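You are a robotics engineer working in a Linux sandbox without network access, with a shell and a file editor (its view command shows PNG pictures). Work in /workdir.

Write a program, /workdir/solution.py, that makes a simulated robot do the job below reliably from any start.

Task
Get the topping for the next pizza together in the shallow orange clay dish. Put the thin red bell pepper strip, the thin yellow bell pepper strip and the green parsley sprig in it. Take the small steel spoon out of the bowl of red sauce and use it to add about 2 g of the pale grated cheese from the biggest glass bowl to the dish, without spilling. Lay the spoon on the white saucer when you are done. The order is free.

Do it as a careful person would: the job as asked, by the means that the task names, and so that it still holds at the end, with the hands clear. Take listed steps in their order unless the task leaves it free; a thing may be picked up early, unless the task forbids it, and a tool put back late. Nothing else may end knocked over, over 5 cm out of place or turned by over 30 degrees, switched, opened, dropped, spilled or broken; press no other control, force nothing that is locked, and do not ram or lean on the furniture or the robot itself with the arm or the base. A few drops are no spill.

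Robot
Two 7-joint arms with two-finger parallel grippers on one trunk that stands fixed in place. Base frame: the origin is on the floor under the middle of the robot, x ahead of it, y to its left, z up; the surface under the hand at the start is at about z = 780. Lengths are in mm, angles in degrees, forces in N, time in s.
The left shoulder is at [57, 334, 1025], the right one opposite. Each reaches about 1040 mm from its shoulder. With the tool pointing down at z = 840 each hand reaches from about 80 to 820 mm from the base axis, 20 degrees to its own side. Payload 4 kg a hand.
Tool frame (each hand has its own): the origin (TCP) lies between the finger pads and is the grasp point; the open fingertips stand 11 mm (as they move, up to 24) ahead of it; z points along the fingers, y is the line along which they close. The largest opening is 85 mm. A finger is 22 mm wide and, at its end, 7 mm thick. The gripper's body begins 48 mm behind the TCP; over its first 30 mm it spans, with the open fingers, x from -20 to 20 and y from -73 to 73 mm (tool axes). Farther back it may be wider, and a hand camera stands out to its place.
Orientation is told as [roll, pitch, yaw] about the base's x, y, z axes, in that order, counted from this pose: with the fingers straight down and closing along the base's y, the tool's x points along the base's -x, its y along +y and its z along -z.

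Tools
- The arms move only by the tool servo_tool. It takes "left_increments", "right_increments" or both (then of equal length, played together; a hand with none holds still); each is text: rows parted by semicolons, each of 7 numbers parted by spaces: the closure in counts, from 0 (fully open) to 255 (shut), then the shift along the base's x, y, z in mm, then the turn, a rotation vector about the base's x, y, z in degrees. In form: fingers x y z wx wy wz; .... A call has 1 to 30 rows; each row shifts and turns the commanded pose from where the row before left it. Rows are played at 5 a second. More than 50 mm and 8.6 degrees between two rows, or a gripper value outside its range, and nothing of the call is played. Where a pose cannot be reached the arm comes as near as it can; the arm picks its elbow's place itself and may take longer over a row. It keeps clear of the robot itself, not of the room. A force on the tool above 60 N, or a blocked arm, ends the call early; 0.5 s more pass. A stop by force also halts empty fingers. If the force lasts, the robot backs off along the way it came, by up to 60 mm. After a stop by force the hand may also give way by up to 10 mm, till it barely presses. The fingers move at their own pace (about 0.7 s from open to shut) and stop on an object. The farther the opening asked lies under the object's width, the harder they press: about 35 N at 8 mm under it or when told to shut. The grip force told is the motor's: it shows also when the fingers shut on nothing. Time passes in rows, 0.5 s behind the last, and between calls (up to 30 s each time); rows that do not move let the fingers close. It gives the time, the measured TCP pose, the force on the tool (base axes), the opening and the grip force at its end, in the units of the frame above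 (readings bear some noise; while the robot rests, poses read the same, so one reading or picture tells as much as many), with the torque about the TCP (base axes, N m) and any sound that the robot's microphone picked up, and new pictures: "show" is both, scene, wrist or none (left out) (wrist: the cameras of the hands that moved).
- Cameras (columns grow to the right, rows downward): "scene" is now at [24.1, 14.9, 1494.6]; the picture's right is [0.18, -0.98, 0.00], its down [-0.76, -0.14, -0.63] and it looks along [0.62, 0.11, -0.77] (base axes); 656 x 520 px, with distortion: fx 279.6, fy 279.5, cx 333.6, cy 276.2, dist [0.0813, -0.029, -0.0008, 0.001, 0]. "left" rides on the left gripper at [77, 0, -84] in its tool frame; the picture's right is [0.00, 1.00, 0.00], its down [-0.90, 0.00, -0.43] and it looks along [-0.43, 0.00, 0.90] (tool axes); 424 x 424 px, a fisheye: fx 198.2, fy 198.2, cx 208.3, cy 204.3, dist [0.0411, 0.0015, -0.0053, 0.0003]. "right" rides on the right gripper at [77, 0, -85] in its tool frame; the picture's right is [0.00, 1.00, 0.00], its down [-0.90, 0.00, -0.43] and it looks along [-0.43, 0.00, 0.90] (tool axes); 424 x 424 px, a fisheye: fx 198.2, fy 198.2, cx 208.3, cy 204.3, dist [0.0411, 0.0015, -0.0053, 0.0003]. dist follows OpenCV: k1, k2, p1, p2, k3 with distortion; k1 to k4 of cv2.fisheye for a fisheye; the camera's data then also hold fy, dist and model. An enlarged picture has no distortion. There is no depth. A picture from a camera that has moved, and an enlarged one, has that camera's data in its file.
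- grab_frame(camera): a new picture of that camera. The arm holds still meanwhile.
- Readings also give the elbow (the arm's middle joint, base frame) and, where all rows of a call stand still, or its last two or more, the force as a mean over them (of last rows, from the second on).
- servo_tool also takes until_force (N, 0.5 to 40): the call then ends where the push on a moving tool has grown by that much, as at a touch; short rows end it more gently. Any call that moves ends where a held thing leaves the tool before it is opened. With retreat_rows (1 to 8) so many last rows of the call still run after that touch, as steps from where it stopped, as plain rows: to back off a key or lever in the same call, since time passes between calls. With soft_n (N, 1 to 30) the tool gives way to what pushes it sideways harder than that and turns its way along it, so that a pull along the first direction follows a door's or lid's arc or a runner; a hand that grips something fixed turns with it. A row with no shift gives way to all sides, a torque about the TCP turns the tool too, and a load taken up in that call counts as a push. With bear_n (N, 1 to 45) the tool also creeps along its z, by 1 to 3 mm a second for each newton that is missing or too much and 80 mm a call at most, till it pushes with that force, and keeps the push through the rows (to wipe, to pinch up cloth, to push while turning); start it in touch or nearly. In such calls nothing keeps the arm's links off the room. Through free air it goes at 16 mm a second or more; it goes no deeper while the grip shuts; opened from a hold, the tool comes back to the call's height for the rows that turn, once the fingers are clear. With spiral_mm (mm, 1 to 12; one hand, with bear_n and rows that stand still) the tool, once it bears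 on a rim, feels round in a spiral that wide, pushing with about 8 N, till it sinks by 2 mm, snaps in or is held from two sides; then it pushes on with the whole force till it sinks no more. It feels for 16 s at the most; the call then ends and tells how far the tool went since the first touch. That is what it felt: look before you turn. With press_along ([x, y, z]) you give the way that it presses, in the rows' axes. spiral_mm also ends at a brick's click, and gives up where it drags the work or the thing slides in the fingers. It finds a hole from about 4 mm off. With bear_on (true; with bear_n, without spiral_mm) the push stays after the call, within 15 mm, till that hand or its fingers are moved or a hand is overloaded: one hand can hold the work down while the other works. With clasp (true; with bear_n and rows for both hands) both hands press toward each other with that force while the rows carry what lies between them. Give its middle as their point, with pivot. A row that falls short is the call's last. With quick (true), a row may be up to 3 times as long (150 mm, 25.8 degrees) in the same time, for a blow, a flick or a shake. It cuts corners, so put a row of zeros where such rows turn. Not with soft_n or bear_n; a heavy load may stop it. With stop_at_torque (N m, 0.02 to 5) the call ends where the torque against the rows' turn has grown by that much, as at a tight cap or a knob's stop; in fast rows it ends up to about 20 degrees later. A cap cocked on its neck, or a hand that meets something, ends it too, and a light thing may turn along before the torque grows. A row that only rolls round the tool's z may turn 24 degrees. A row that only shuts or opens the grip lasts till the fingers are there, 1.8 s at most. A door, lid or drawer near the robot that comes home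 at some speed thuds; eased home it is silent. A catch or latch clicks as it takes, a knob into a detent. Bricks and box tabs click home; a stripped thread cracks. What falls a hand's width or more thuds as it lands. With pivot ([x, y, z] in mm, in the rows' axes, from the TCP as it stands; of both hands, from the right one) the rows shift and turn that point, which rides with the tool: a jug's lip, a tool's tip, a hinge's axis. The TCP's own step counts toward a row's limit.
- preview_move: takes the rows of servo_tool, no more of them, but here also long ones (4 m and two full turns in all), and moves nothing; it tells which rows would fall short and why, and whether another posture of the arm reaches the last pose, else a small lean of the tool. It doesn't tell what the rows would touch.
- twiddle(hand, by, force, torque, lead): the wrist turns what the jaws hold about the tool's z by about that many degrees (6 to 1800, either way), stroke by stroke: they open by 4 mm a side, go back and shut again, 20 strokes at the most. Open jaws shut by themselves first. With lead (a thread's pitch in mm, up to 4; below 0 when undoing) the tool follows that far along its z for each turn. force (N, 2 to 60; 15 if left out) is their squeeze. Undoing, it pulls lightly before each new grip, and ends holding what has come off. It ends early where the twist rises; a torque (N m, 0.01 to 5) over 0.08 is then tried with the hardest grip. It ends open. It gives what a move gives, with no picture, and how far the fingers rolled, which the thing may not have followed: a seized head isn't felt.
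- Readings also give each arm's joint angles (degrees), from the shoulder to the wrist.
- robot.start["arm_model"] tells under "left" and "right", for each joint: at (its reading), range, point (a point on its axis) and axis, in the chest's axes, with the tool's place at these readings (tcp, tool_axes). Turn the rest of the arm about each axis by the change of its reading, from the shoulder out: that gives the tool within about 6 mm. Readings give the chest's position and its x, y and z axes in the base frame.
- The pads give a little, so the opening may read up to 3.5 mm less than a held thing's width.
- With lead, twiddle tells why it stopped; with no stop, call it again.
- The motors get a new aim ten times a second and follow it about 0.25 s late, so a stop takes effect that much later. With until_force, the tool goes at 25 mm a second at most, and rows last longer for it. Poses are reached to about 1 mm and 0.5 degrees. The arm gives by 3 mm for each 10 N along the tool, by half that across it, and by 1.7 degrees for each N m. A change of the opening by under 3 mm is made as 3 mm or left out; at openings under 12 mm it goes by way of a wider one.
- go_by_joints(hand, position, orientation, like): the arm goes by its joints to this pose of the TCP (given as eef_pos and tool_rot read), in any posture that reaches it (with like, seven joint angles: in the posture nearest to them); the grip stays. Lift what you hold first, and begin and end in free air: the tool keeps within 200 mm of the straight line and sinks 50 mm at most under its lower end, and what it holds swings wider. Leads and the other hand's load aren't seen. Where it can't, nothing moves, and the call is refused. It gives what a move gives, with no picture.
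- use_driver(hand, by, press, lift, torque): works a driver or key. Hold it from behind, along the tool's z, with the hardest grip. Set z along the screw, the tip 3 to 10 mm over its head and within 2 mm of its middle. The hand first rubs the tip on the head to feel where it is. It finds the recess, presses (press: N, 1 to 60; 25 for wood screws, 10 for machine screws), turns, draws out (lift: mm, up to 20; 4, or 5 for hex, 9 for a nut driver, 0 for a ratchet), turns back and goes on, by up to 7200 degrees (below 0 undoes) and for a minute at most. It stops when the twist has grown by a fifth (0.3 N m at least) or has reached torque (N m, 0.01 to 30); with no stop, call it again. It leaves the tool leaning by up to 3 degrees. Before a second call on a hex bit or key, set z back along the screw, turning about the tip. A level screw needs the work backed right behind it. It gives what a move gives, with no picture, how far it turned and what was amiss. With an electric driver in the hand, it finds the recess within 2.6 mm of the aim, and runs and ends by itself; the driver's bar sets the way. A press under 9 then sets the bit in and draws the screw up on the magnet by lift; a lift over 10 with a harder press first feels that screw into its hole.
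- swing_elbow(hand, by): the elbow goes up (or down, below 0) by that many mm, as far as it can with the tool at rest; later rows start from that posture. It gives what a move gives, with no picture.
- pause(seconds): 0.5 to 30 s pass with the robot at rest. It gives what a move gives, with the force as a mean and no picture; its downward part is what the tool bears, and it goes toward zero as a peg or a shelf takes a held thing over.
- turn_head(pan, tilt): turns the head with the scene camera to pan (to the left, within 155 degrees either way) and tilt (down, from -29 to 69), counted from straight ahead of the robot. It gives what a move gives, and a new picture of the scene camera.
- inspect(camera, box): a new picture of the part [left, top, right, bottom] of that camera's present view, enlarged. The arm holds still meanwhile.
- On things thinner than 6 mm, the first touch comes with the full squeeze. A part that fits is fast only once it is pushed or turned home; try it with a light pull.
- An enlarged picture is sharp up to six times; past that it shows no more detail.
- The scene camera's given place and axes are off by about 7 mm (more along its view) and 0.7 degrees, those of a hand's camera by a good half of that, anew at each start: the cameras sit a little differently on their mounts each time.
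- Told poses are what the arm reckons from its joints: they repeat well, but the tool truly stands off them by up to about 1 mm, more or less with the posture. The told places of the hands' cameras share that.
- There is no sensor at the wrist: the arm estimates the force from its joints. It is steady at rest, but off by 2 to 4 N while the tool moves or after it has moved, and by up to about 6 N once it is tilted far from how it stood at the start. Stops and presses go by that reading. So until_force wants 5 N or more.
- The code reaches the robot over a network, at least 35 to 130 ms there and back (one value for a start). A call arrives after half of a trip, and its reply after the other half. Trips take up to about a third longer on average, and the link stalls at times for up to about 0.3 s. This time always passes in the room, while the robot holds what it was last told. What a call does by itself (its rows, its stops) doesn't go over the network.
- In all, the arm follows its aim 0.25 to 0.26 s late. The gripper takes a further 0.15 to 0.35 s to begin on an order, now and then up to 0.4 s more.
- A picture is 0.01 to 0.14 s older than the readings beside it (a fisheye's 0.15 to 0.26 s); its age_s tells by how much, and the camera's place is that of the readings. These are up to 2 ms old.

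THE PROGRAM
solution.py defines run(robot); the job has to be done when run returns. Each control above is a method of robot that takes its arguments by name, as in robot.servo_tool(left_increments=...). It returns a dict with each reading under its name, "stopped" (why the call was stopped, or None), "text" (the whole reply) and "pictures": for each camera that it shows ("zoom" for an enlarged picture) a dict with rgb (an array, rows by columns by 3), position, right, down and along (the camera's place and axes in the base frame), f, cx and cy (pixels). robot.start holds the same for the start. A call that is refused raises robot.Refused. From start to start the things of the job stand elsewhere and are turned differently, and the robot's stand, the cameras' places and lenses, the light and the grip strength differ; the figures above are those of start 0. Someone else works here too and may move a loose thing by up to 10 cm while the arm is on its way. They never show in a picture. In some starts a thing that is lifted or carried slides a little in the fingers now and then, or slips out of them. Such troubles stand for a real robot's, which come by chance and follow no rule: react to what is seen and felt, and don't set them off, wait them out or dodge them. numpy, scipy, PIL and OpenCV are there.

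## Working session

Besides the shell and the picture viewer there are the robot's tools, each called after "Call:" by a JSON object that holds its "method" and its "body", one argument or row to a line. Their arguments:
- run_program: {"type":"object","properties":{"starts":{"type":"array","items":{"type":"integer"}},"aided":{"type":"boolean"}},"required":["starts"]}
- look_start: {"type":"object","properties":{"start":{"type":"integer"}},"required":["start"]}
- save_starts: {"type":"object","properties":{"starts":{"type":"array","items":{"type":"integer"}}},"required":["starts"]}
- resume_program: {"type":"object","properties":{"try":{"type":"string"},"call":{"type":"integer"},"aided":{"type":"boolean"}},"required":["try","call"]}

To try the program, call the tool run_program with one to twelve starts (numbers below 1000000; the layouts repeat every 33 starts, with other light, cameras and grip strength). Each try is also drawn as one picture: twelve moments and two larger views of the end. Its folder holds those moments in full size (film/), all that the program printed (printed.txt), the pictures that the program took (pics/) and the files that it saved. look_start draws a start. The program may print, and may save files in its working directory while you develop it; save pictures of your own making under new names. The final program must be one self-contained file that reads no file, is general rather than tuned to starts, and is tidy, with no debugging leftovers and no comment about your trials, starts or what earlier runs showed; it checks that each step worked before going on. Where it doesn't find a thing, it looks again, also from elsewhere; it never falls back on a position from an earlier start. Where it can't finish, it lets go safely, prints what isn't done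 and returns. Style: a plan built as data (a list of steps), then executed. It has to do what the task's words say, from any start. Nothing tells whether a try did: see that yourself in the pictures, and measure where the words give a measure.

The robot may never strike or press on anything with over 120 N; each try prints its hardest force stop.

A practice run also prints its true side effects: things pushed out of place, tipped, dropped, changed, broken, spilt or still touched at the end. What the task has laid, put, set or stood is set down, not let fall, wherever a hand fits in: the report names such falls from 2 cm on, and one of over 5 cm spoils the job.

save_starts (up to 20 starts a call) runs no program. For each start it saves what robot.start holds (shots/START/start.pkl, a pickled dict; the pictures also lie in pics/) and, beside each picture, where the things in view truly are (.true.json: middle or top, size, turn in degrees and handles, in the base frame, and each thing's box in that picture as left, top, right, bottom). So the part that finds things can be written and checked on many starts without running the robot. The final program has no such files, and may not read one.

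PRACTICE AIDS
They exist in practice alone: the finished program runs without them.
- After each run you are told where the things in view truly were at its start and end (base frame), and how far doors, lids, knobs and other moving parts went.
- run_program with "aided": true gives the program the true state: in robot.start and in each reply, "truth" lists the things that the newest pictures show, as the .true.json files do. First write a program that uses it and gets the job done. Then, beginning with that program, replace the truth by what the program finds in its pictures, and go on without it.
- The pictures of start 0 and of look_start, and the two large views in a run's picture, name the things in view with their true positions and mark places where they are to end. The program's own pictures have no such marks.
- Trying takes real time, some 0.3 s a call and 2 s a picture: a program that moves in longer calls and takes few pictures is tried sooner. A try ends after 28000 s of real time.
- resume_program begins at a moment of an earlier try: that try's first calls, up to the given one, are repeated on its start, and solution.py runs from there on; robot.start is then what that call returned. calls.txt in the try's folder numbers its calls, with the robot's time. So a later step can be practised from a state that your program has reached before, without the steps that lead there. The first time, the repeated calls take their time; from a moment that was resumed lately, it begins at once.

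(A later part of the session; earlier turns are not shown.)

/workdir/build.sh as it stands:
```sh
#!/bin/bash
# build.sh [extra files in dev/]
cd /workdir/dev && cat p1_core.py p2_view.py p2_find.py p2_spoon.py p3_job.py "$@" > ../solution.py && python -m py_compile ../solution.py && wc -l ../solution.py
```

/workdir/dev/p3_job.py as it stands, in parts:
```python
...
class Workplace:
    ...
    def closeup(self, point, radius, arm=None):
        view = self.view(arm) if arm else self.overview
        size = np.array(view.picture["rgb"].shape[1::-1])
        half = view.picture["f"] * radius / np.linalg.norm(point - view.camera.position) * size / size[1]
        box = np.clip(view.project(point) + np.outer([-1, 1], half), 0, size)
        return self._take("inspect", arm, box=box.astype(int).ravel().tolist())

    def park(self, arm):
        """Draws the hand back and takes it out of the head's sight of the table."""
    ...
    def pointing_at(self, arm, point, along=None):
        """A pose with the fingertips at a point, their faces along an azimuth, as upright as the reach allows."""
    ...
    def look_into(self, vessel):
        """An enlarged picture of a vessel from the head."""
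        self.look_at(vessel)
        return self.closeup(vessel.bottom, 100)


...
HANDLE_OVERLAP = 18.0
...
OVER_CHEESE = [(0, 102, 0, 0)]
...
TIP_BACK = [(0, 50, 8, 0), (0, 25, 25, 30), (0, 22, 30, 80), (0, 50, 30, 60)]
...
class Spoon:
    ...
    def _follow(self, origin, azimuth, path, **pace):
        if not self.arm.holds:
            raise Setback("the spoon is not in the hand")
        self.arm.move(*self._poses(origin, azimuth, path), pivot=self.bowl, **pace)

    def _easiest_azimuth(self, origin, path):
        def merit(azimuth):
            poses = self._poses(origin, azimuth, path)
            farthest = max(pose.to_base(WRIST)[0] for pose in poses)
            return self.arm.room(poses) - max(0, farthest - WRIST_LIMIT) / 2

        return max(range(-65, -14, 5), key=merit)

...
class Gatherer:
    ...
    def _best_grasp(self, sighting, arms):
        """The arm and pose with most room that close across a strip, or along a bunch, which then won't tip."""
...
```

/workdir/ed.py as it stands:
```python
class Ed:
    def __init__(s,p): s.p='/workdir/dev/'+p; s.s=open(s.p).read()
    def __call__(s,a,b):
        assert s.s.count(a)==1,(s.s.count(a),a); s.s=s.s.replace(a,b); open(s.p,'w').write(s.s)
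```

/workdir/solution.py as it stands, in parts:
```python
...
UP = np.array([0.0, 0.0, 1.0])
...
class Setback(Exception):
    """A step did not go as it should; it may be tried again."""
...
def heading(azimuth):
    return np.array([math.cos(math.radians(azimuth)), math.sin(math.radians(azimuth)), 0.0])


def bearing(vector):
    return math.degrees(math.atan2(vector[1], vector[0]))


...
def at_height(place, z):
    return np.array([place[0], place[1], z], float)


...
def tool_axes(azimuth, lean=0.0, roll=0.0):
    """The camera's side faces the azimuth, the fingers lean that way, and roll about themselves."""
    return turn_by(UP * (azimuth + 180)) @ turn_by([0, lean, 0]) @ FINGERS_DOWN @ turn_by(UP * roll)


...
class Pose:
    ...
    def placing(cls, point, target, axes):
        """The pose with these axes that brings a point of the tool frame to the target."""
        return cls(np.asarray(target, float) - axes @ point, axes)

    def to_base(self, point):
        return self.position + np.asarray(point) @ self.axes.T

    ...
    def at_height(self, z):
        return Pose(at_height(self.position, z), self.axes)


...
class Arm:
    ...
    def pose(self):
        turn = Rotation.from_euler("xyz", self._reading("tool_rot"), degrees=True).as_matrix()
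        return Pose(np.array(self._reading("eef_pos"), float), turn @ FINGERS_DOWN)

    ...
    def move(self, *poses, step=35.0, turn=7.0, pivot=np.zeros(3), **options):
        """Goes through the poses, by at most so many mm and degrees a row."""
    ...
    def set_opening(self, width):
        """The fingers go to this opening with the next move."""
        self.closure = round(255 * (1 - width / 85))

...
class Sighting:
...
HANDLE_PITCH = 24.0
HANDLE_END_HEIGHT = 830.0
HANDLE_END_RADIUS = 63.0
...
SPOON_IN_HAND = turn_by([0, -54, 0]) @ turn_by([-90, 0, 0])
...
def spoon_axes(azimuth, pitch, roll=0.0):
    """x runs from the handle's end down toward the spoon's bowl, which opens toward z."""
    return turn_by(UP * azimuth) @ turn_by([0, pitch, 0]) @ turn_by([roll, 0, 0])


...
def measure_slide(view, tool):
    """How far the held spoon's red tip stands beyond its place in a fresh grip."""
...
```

View /tmp/m.png

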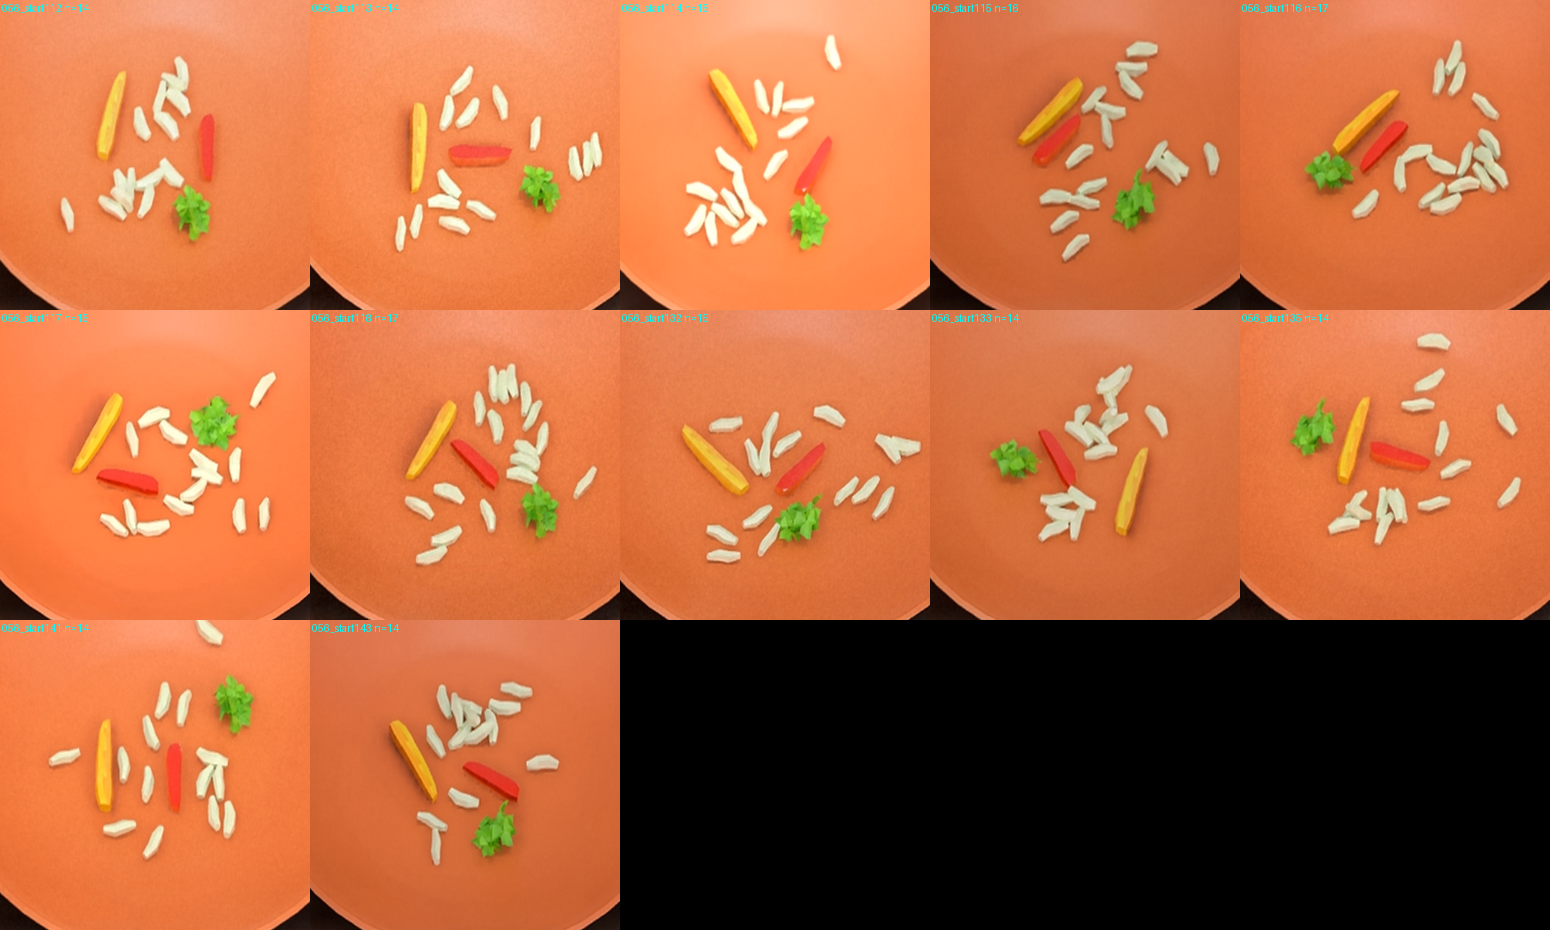

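```bash
cd /workdir && python - <<'E'
from ed import Ed
e=Ed('p3_job.py')
e('''    def take(self):
        work, arm = self.work, self.arm
        if arm.holds:
            return
        view = work.look_into(work.sauce)
        middle = at_height(work.sauce.place, HANDLE_END_HEIGHT)
        guesses = [Sighting(middle - HANDLE_END_RADIUS * heading(azimuth), azimuth, 0) for azimuth in range(-180, 180, 6)]
        handle = find_handle(view, guesses, 12)
        arm.set_opening(15)
        for gap in (110, 45, 25):
            if handle.fit < 0.6:
                raise Setback("the spoon's handle is not to be seen")
            grasp = Pose.placing(HANDLE_GRIP, handle.place + HANDLE_OVERLAP * spoon_axes(handle.azimuth, HANDLE_PITCH)[:, 0],
                                 spoon_axes(handle.azimuth, HANDLE_PITCH, 45) @ SPOON_IN_HAND.T)
''','''    def _seek_handle(self):
        """Seeks the handle all round the sauce bowl: with the head, and if need be with the other hand."""
        work, sauce = self.work, self.work.sauce
        view = work.look_into(sauce)
        middle = at_height(sauce.place, HANDLE_END_HEIGHT)
        guesses = [Sighting(middle - HANDLE_END_RADIUS * heading(way), way, 0) for way in range(-180, 180, 6)]
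        handle = find_handle(view, guesses, 12)
        if handle.fit < HANDLE_FIT:
            other, = (arm for arm in work.arms if arm is not self.arm)
            other.move(work.pointing_at(other, middle + 110 * UP - 50 * heading(bearing(middle - other.shoulder))))
            handle = find_handle(work.closeup(middle, 100, other), guesses, 12)
            work.park(other)
        return handle

    def take(self):
        work, arm = self.work, self.arm
        if arm.holds:
            return
        handle = self._seek_handle()
        arm.set_opening(15)
        for gap in (110, 45, 25):
            if handle.fit < HANDLE_FIT:
                raise Setback("the spoon's handle is not to be seen")
            axes = spoon_axes(handle.azimuth, HANDLE_PITCH, 45)
            grasp = Pose.placing(HANDLE_GRIP, handle.place + HANDLE_OVERLAP * axes[:, 0], axes @ SPOON_IN_HAND.T)
''')
e('''HANDLE_GRIP = np''','''HANDLE_FIT = 0.6
HANDLE_GRIP = np''')
e('''self._best_grasp(sighting, self.work.arms)''','''self._best_grasp(sighting, [arm for arm in self.work.arms if not arm.holds])''')
e('''        rest = Pose(np.array([420.0, 520.0 * arm.sign, 1050.0]), pose.axes if arm.holds else tool_axes(-120 * arm.sign))
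''','''        rest = Pose(np.array([420, 520 * arm.sign, 1050]), pose.axes if arm.holds else tool_axes(-120 * arm.sign))
''')
e('''                    arm.move(arm.pose.at_height(990), Pose(np.array([x, y * arm.sign, 990.0]), tool_axes(-90 * arm.sign)))
''','''                    lookout = Pose(np.array([x, y * arm.sign, 990]), tool_axes(-90 * arm.sign))
                    arm.move(arm.pose.at_height(990), lookout)
''')
e('''        self.seen_slide = measure_slide(work.closeup(self.arm.pose.to_base(self.bowl), 45, self.arm), self.arm.pose) or 0.0
''','''        view = work.closeup(self.arm.pose.to_base(self.bowl), 45, self.arm)
        self.seen_slide = measure_slide(view, self.arm.pose) or 0.0
''')
e('''            surface = self.work.cheese.bottom
            self._follow(surface, self._easiest_azimuth(surface, OVER_CHEESE + TIP_BACK), OVER_CHEESE + TIP_BACK, step=15, turn=6)
''','''            surface, path = self.work.cheese.bottom, OVER_CHEESE + TIP_BACK
            self._follow(surface, self._easiest_azimuth(surface, path), path, step=15, turn=6)
''')
e('''        slender = self.morsel.length > 2 * self.morsel.width
        azimuth, twists = (sighting.azimuth, range(-30, 31, 15)) if slender else (sighting.azimuth + 90, range(-80, 81, 20))
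''','''        if self.morsel.length > 2 * self.morsel.width:
            azimuth, twists = sighting.azimuth, range(-30, 31, 15)
        else:
            azimuth, twists = sighting.azimuth + 90, range(-80, 81, 20)
''')
E
./build.sh; awk 'length>120{print FILENAME": "FNR": "length}' solution.py; python -m pyflakes solution.py 2>&1 | head
cat > dev/x_blind.py <<'E'

_fh=find_handle
def find_handle(view,guesses,reach):
    r=_fh(view,guesses,reach)
    if view.camera.position[2]>1300: r.fit=0.0
    return r
_mp=make_plan
def make_plan(work,spoon):
    return [s for s in _mp(work,spoon) if 'put the' not in s.task and 'cheese' not in s.task]
E
./build.sh x_log.py x_blind.py
```

```text
1200 ../solution.py
python3.13: No module named pyflakes
1279 ../solution.py
```

Call:
{"method": "run_program", "body": {
  "starts": [136,137,139,144],
  "aided": true
}}

```text
start 136: the program ran to its end; ended at 86 s after 63 calls; force stops 0; side effects: none; picture: runs/057_start136/film.png
truly, at the start (base frame, mm): clay dish middle [640.0, -140.0, 793.0], turned -90.0 degrees; parsley sprig middle [513.0, -439.0, 784.0], turned 106.0 degrees; small spoon middle [568.0, -324.0, 806.0], turned 126.0 degrees; grated cheese bowl middle [579.0, 46.0, 807.0], turned -93.0 degrees; saucer top [535.0, 317.0, 784.0], turned -4.0 degrees; pizza sauce bowl middle [580.0, -340.0, 799.0], turned 90.0 degrees; saucer middle [535.0, 317.0, 788.0], turned -4.0 degrees
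truly, at the end (base frame, mm): bell pepper strip middle [664.0, 93.0, 782.0], turned 116.0 degrees; clay dish middle [640.0, -140.0, 793.0], turned -90.0 degrees; parsley sprig middle [513.0, -439.0, 784.0], turned 106.0 degrees; small spoon middle [523.0, 328.0, 791.0], turned 145.0 degrees; grated cheese bowl middle [579.0, 46.0, 807.0], turned -93.0 degrees; saucer top [535.0, 317.0, 784.0], turned -4.0 degrees; pizza sauce bowl middle [581.0, -340.0, 799.0], turned 90.0 degrees; saucer middle [535.0, 317.0, 788.0], turned -4.0 degrees
The topping is in the dish and the spoon on the saucer.
time 85.9 counts [] loads []

start 137: the program ran to its end; ended at 90 s after 62 calls; force stops 0; side effects: none; picture: runs/057_start137/film.png
truly, at the start (base frame, mm): bell pepper strip middle [535.0, 193.0, 782.0], turned 24.0 degrees; clay dish middle [528.0, -110.0, 793.0], turned -91.0 degrees; bell pepper strip middle [363.0, -85.0, 782.0], turned 178.0 degrees; parsley sprig middle [320.0, -266.0, 784.0], turned -150.0 degrees; small spoon middle [468.0, -274.0, 806.0], turned 126.0 degrees; grated cheese bowl middle [546.0, 86.0, 807.0], turned 39.0 degrees; saucer top [408.0, 289.0, 784.0], turned 77.0 degrees; pizza sauce bowl middle [480.0, -290.0, 799.0], turned 90.0 degrees; sweetcorn bowl middle [655.0, -256.0, 799.0], turned -90.0 degrees; saucer middle [408.0, 289.0, 788.0], turned 77.0 degrees; diced tomato bowl middle [671.0, -178.0, 799.0], turned -90.0 degrees; bread slice middle [726.0, -426.0, 813.0]; bread slice middle [744.0, -408.0, 800.0]; serving board middle [764.0, -394.0, 788.0], turned -61.0 degrees; olive bowl middle [778.0, -205.0, 803.0], turned -90.0 degrees; chilli flake bowl middle [723.0, 68.0, 795.0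], turned -90.0 degrees
truly, at the end (base frame, mm): bell pepper strip middle [535.0, 193.0, 782.0], turned 24.0 degrees; clay dish middle [528.0, -110.0, 793.0], turned -91.0 degrees; bell pepper strip middle [363.0, -85.0, 782.0], turned 178.0 degrees; parsley sprig middle [320.0, -266.0, 784.0], turned -150.0 degrees; small spoon middle [400.0, 302.0, 790.0], turned 130.0 degrees; grated cheese bowl middle [546.0, 86.0, 807.0], turned 39.0 degrees; saucer top [408.0, 289.0, 784.0], turned 77.0 degrees; pizza sauce bowl middle [480.0, -290.0, 799.0], turned 90.0 degrees; saucer middle [408.0, 289.0, 788.0], turned 77.0 degrees; bread slice middle [726.0, -426.0, 813.0]; bread slice middle [744.0, -408.0, 800.0]; serving board middle [764.0, -394.0, 788.0], turned -61.0 degrees; pan support middle [803.0, 416.0, 883.0], turned -90.0 degrees; sweetcorn bowl middle [655.0, -256.0, 799.0], turned -90.0 degrees; frying pan middle [864.0, 476.0, 929.0], turned 46.0 degrees
The topping is in the dish and the spoon on the saucer.
time 89.4 counts [] loads []

start 139: the program ran to its end; ended at 87 s after 64 calls; force stops 0; side effects: none; picture: runs/057_start139/film.png
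truly, at the start (base frame, mm): clay dish middle [640.0, -40.0, 793.0], turned -90.0 degrees; parsley sprig middle [572.0, -324.0, 784.0], turned 82.0 degrees; small spoon middle [568.0, -224.0, 806.0], turned 126.0 degrees; grated cheese bowl middle [667.0, 147.0, 807.0], turned -51.0 degrees; saucer top [473.0, 367.0, 784.0], turned 12.0 degrees; pizza sauce bowl middle [580.0, -240.0, 799.0], turned 90.0 degrees; saucer middle [473.0, 367.0, 788.0], turned 12.0 degrees
truly, at the end (base frame, mm): clay dish middle [640.0, -40.0, 793.0], turned -90.0 degrees; parsley sprig middle [572.0, -324.0, 784.0], turned 82.0 degrees; small spoon middle [459.0, 376.0, 791.0], turned 150.0 degrees; grated cheese bowl middle [667.0, 147.0, 807.0], turned -51.0 degrees; saucer top [473.0, 367.0, 784.0], turned 12.0 degrees; saucer middle [473.0, 367.0, 788.0], turned 12.0 degrees; pizza sauce bowl middle [580.0, -240.0, 799.0], turned 91.0 degrees
The topping is in the dish and the spoon on the saucer.
time 87.2 counts [] loads []

start 144: the program ran to its end; ended at 97 s after 63 calls; force stops 0; side effects: none; picture: runs/057_start144/film.png
truly, at the start (base frame, mm): bell pepper strip middle [326.0, 74.0, 782.0], turned 74.0 degrees; clay dish middle [540.0, -140.0, 793.0], turned -90.0 degrees; bell pepper strip middle [382.0, -232.0, 782.0], turned -168.0 degrees; parsley sprig middle [426.0, -238.0, 784.0], turned 19.0 degrees; small spoon middle [468.0, -324.0, 806.0], turned 126.0 degrees; grated cheese bowl middle [473.0, 71.0, 807.0], turned -44.0 degrees; saucer top [389.0, 375.0, 784.0], turned 77.0 degrees; pizza sauce bowl middle [480.0, -340.0, 799.0], turned 90.0 degrees; sweetcorn bowl middle [655.0, -306.0, 799.0],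 turned -90.0 degrees; diced tomato bowl middle [671.0, -228.0, 799.0], turned -90.0 degrees; saucer middle [389.0, 375.0, 788.0], turned 77.0 degrees; chilli flake bowl middle [723.0, 18.0, 795.0], turned -90.0 degrees; bread slice middle [726.0, -476.0, 813.0]; bread slice middle [744.0, -458.0, 800.0]; serving board middle [764.0, -444.0, 788.0], turned -61.0 degrees; olive bowl middle [778.0, -255.0, 803.0], turned -90.0 degrees
truly, at the end (base frame, mm): bell pepper strip middle [326.0, 74.0, 782.0], turned 74.0 degrees; clay dish middle [540.0, -140.0, 793.0], turned -90.0 degrees; bell pepper strip middle [382.0, -232.0, 782.0], turned -168.0 degrees; parsley sprig middle [426.0, -238.0, 784.0], turned 19.0 degrees; small spoon middle [378.0, 386.0, 791.0], turned 138.0 degrees; grated cheese bowl middle [473.0, 71.0, 807.0], turned -44.0 degrees; saucer top [389.0, 375.0, 784.0], turned 77.0 degrees; saucer middle [389.0, 375.0, 788.0], turned 77.0 degrees; pizza sauce bowl middle [480.0, -340.0, 799.0], turned 90.0 degrees; bread slice middle [726.0, -476.0, 813.0]; sweetcorn bowl middle [655.0, -306.0, 799.0], turned -90.0 degrees; bread slice middle [744.0, -458.0, 800.0]; serving board middle [764.0, -444.0, 788.0], turned -61.0 degrees; pan support middle [803.0, 366.0, 883.0], turned -90.0 degrees
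The topping is in the dish and the spoon on the saucer.
time 96.3 counts [] loads []
```

```bash
cd /workdir; grep -h " H " runs/057_*/log.txt | cut -c1-90 | awk 'NR%4==2'; ./build.sh && python - <<'E'
import ast,re
s=open('solution.py').read(); t=ast.parse(s)
names=[n.name for n in ast.walk(t) if isinstance(n,(ast.FunctionDef,ast.ClassDef))]+[x.id for n in t.body if isinstance(n,ast.Assign) for x in n.targets]
print('unused:',[n for n in set(names) if len(re.findall(r'\b'+n+r'\b',s))<2])
print([l for l in s.split('\n') if re.search(r'open\(|pickle|truth|print\(|sleep',l)])
E
sed -n '/^class Workplace/,/^# ---.* pepper strips/p' solution.py | sed -n '118,330p'
```

```text
  46.4 H hand 0.84 -54 err [0.7, -0.6, 0.1] at [543.6, -291.4, 830.0]
  47.7 H hand 0.84 -54 err [1.0, -0.1, 0.1] at [444.2, -241.4, 830.0]
  48.0 H hand 0.86 -54 err [-0.5, 1.5, 0.1] at [544.6, -189.2, 830.0]
  52.1 H hand 0.86 -54 err [-0.3, -0.1, 0.1] at [443.5, -290.3, 830.0]
1200 ../solution.py
unused: ['run']
['            print(f"Setback in \'{step.task}\': {setback}")', '    print("Not done: " + "; ".join(undone) if undone else "The topping is in the dish and the spoon on the saucer.")']
        if shift is None:
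            raise Setback("the fingertips do not show against the dish")
        self.camera_shifts[arm.side] = shift
        self.approach(self.dish, hover, arm)
        by_hand = self.dish.place
        self.park(arm)
        if self.look_at(self.dish) > 45:
            raise Setback("the cameras disagree about the dish")
        self.camera_shifts["scene"] += by_hand - self.dish.place
        self.survey()

    def look_into(self, vessel):
        """An enlarged picture of a vessel from the head."""
        self.look_at(vessel)
        return self.closeup(vessel.bottom, 100)


# ---------------------------------------------------------------- spoon and cheese

SHRED_GRAMS = 0.128
SHREDS_SLACK = 2
POUR_THROW = 15.0
# With the spoon level the wrist is low, and has to stay in front of the stove.
WRIST_LIMIT = 610.0

HANDLE_FIT = 0.6
HANDLE_GRIP = np.array([7.0, 0.0, 24.2])
HANDLE_OVERLAP = 18.0

# Paths of the spoon's bowl: distance past a vessel's middle, height over its floor, pitch and roll.
OVER_CHEESE = [(0, 102, 0, 0)]
PEER_AT_CHEESE = [(-45, 67, 35, 35)]
DIP = [(-1, 40, 45, 0), (-1, 25, 45, 0)]
DIG = [(-1, 14, 45, 0), (5, 3, 42, 0), (13, 0, 35, 0)]
SCOOP = [(21, 1, 28, 0), (22, 10, 24, 0), (18, 21, 20, 0)]
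RAISE = [(0, 29, 14, 0), (0, 45, 7, 0)]
SHAKE_OFF = [(5, 45, 7, 3), (-5, 45, 7, -3), (5, 45, 7, 3), (-5, 45, 7, -3), (0, 52, 6, 0)]
TIP_BACK = [(0, 50, 8, 0), (0, 25, 25, 30), (0, 22, 30, 80), (0, 50, 30, 60)]
OVER_DISH = [(0, 112, 0, 0)]
SINK = [(0, 63, 15, 10), (0, 43, 20, 20)]
POUR = [(0, 33, 22, 30), (0, 27, 22, 45), (0, 27, 18, 80)]
LEAVE_DISH = [(0, 55, 25, 60), (0, 115, 10, 10)]
PEER_AT_SAUCER = [(-50, 106, 30, 45)]
LOWER = [(18, 56, 14, 45), (18, 19, 14, 45)]
LAY = [(18, 8, 14, 45)]


class Spoon:
    """Takes the spoon, doses the cheese with it and lays it down."""

    def __init__(self, work, arm):
        self.work, self.arm = work, arm
        self.loaded = False
        self.scoops = self.pours = 0
        self.extra_depth = self.seen_slide = 0.0
        self.azimuth = self.shown_at = self.clean_view = None

    @property
    def slide(self):
        """How far the spoon has slid out of the fingers: as last seen, or as felt by its thinning handle."""
        return min(16, max(self.seen_slide, (2.75 - self.arm.width) * 12))

    @property
    def bowl(self):
        return SPOON_BOWL + self.slide * SPOON_IN_HAND[:, 0]

    def _poses(self, origin, azimuth, path):
        return [Pose.placing(self.bowl, origin + ahead * heading(azimuth) + height * UP,
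                             spoon_axes(azimuth, pitch - 1, roll) @ SPOON_IN_HAND.T)
                for ahead, height, pitch, roll in path]

    def _follow(self, origin, azimuth, path, **pace):
        if not self.arm.holds:
            raise Setback("the spoon is not in the hand")
        self.arm.move(*self._poses(origin, azimuth, path), pivot=self.bowl, **pace)

    def _easiest_azimuth(self, origin, path):
        def merit(azimuth):
            poses = self._poses(origin, azimuth, path)
            farthest = max(pose.to_base(WRIST)[0] for pose in poses)
            return self.arm.room(poses) - max(0, farthest - WRIST_LIMIT) / 2

        return max(range(-65, -14, 5), key=merit)

    def _close(self):
        self.arm.grip(0)
        self.seen_slide = 0.0
        if not (self.arm.holds and self.arm.width < 4):
            self.arm.grip(15)
            raise Setback("the fingers did not close on the flat of the handle")

    def _seek_handle(self):
        """Seeks the handle all round the sauce bowl: with the head, and if need be with the other hand."""
        work, sauce = self.work, self.work.sauce
        view = work.look_into(sauce)
        middle = at_height(sauce.place, HANDLE_END_HEIGHT)
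        guesses = [Sighting(middle - HANDLE_END_RADIUS * heading(way), way, 0) for way in range(-180, 180, 6)]
        handle = find_handle(view, guesses, 12)
        if handle.fit < HANDLE_FIT:
            other, = (arm for arm in work.arms if arm is not self.arm)
            other.move(work.pointing_at(other, middle + 110 * UP - 50 * heading(bearing(middle - other.shoulder))))
            handle = find_handle(work.closeup(middle, 100, other), guesses, 12)
            work.park(other)
        return handle

    def take(self):
        work, arm = self.work, self.arm
        if arm.holds:
            return
        handle = self._seek_handle()
        arm.set_opening(15)
        for gap in (110, 45, 25):
            if handle.fit < HANDLE_FIT:
                raise Setback("the spoon's handle is not to be seen")
            axes = spoon_axes(handle.azimuth, HANDLE_PITCH, 45)
            grasp = Pose.placing(HANDLE_GRIP, handle.place + HANDLE_OVERLAP * axes[:, 0], axes @ SPOON_IN_HAND.T)
            before = grasp.shifted(-gap * grasp.axes[:, 2])
            if gap == 110:
                arm.move(before.at_height(960), before)
            else:
                arm.move(before, step=15)
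            if gap > 25:
                guesses = [Sighting(handle.place, handle.azimuth + turn, 0) for turn in range(-8, 9, 2)]
                handle = find_handle(work.closeup(handle.place, 20 + gap * 0.65, arm), guesses, 20)
        if arm.feel(grasp, step=5, force=8):
            raise Setback("the fingers met something before the handle")
        self._close()
        self.loaded = False
        arm.move(grasp.shifted(30 * UP), grasp.shifted(70 * UP), step=7)
        if not arm.holds:
            raise Setback("the spoon did not come along")

    def _renew_grip(self):
        """While the spoon's bowl rests in the cheese, takes the handle farther down again."""
        advance = (self.slide + 1) * self.arm.pose.axes @ SPOON_IN_HAND[:, 0]
        self.arm.grip(12)
        self.arm.move(self.arm.pose.shifted(advance), step=4)
        self._close()

    def _show_empty(self):
        """Holds the empty spoon over the cheese; the first picture of it there serves to gauge its loads."""
        cheese = self.work.cheese
        if self.clean_view is None or distance(cheese.place, self.shown_at) > 20:
            self.azimuth = self._easiest_azimuth(cheese.bottom, OVER_CHEESE + DIG + RAISE)
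            self.clean_view = None
        self._follow(cheese.bottom, self.azimuth, OVER_CHEESE)
        if self.clean_view is None:
            self.shown_at = self.arm.pose.to_base(self.bowl)
            self.clean_view = self.work.closeup(self.shown_at, 90)

    def _scoop(self, wanted):
        """Takes up about so many shreds; tells how many it got, or None if the bowl was moved meanwhile."""
        work, cheese, azimuth = self.work, self.work.cheese, self.azimuth
        work.approach(cheese, lambda: self._follow(cheese.bottom, azimuth, PEER_AT_CHEESE), self.arm)
        view = work.closeup(self.arm.pose.to_base(self.bowl), 45, self.arm)
        self.seen_slide = measure_slide(view, self.arm.pose) or 0.0
        depth = np.clip(0.8 * wanted - 2.5 + self.extra_depth, -3, 7)
        spot = cheese.bottom - depth * UP + (0, 10, -10)[self.scoops % 3] * heading(azimuth + 90)
        self.scoops += 1
        self._follow(spot, azimuth, DIP)
        if work.has_moved(cheese):
            return None
        self.loaded = True
        self._follow(spot, azimuth, DIG, step=6, turn=3)
        if self.slide > 4:
            self._renew_grip()
        self._follow(spot, azimuth, SCOOP, step=6, turn=3)
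        self._follow(cheese.bottom, azimuth, RAISE, step=6, turn=3)
        self._follow(cheese.bottom, azimuth, SHAKE_OFF, step=12)
        self._follow(cheese.bottom, azimuth, OVER_CHEESE, step=12, turn=3)
        if distance(cheese.place, self.shown_at) > 20:
            return None
        self._follow(self.shown_at, azimuth, [(0, 0, 0, 0)], step=6)
        load = gauge_load(self.clean_view, work.closeup(self.shown_at, 90), self.shown_at)
        self.extra_depth += np.clip(0.35 * (wanted - load), -2, 1.5)
        return load

    def _pour(self):
        """Tips the load out low over the dish, each time at another spot."""
        dish = self.work.dish
        azimuth = self._easiest_azimuth(dish.bottom, OVER_DISH + SINK + POUR)
        aside = 22 * heading(137 * self.pours) - POUR_THROW * heading(azimuth - 55)
        self.work.approach(dish, lambda: self._follow(dish.bottom + aside, azimuth, OVER_DISH, step=15, turn=3))
        self._follow(dish.bottom + aside, azimuth, SINK, step=10, turn=5)
        if self.work.has_moved(dish):
            self._follow(dish.bottom + aside, azimuth, OVER_DISH, step=10, turn=5)
            return
        self._follow(dish.bottom + aside, azimuth, POUR, step=10, turn=5)
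        self.loaded = False
        self.pours += 1
        self._follow(dish.bottom + aside, azimuth, LEAVE_DISH)

    def _tip_back(self):
        if self.loaded:
            surface, path = self.work.cheese.bottom, OVER_CHEESE + TIP_BACK
            self._follow(surface, self._easiest_azimuth(surface, path), path, step=15, turn=6)
            self.loaded = False

    def add_cheese(self, grams):
        work = self.work
        self.take()
        for _ in range(14):
            self._tip_back()
            self._show_empty()
            missing = round(grams / SHRED_GRAMS) - count_shreds(work.look_into(work.dish), work.dish)
            if missing <= SHREDS_SLACK:
                return
            load = self._scoop(min(missing, 8))
            if load and load <= missing + SHREDS_SLACK:
                self._pour()
        raise Setback("the right amount of cheese did not come together")

    def set_down(self):
```

```bash
cd /workdir && wc -l solution.py && ls runs | tail -5 && python -c "import ast;ast.parse(open('solution.py').read())"
```

```text
1200 solution.py
056_start143
057_start136
057_start137
057_start139
057_start144
```

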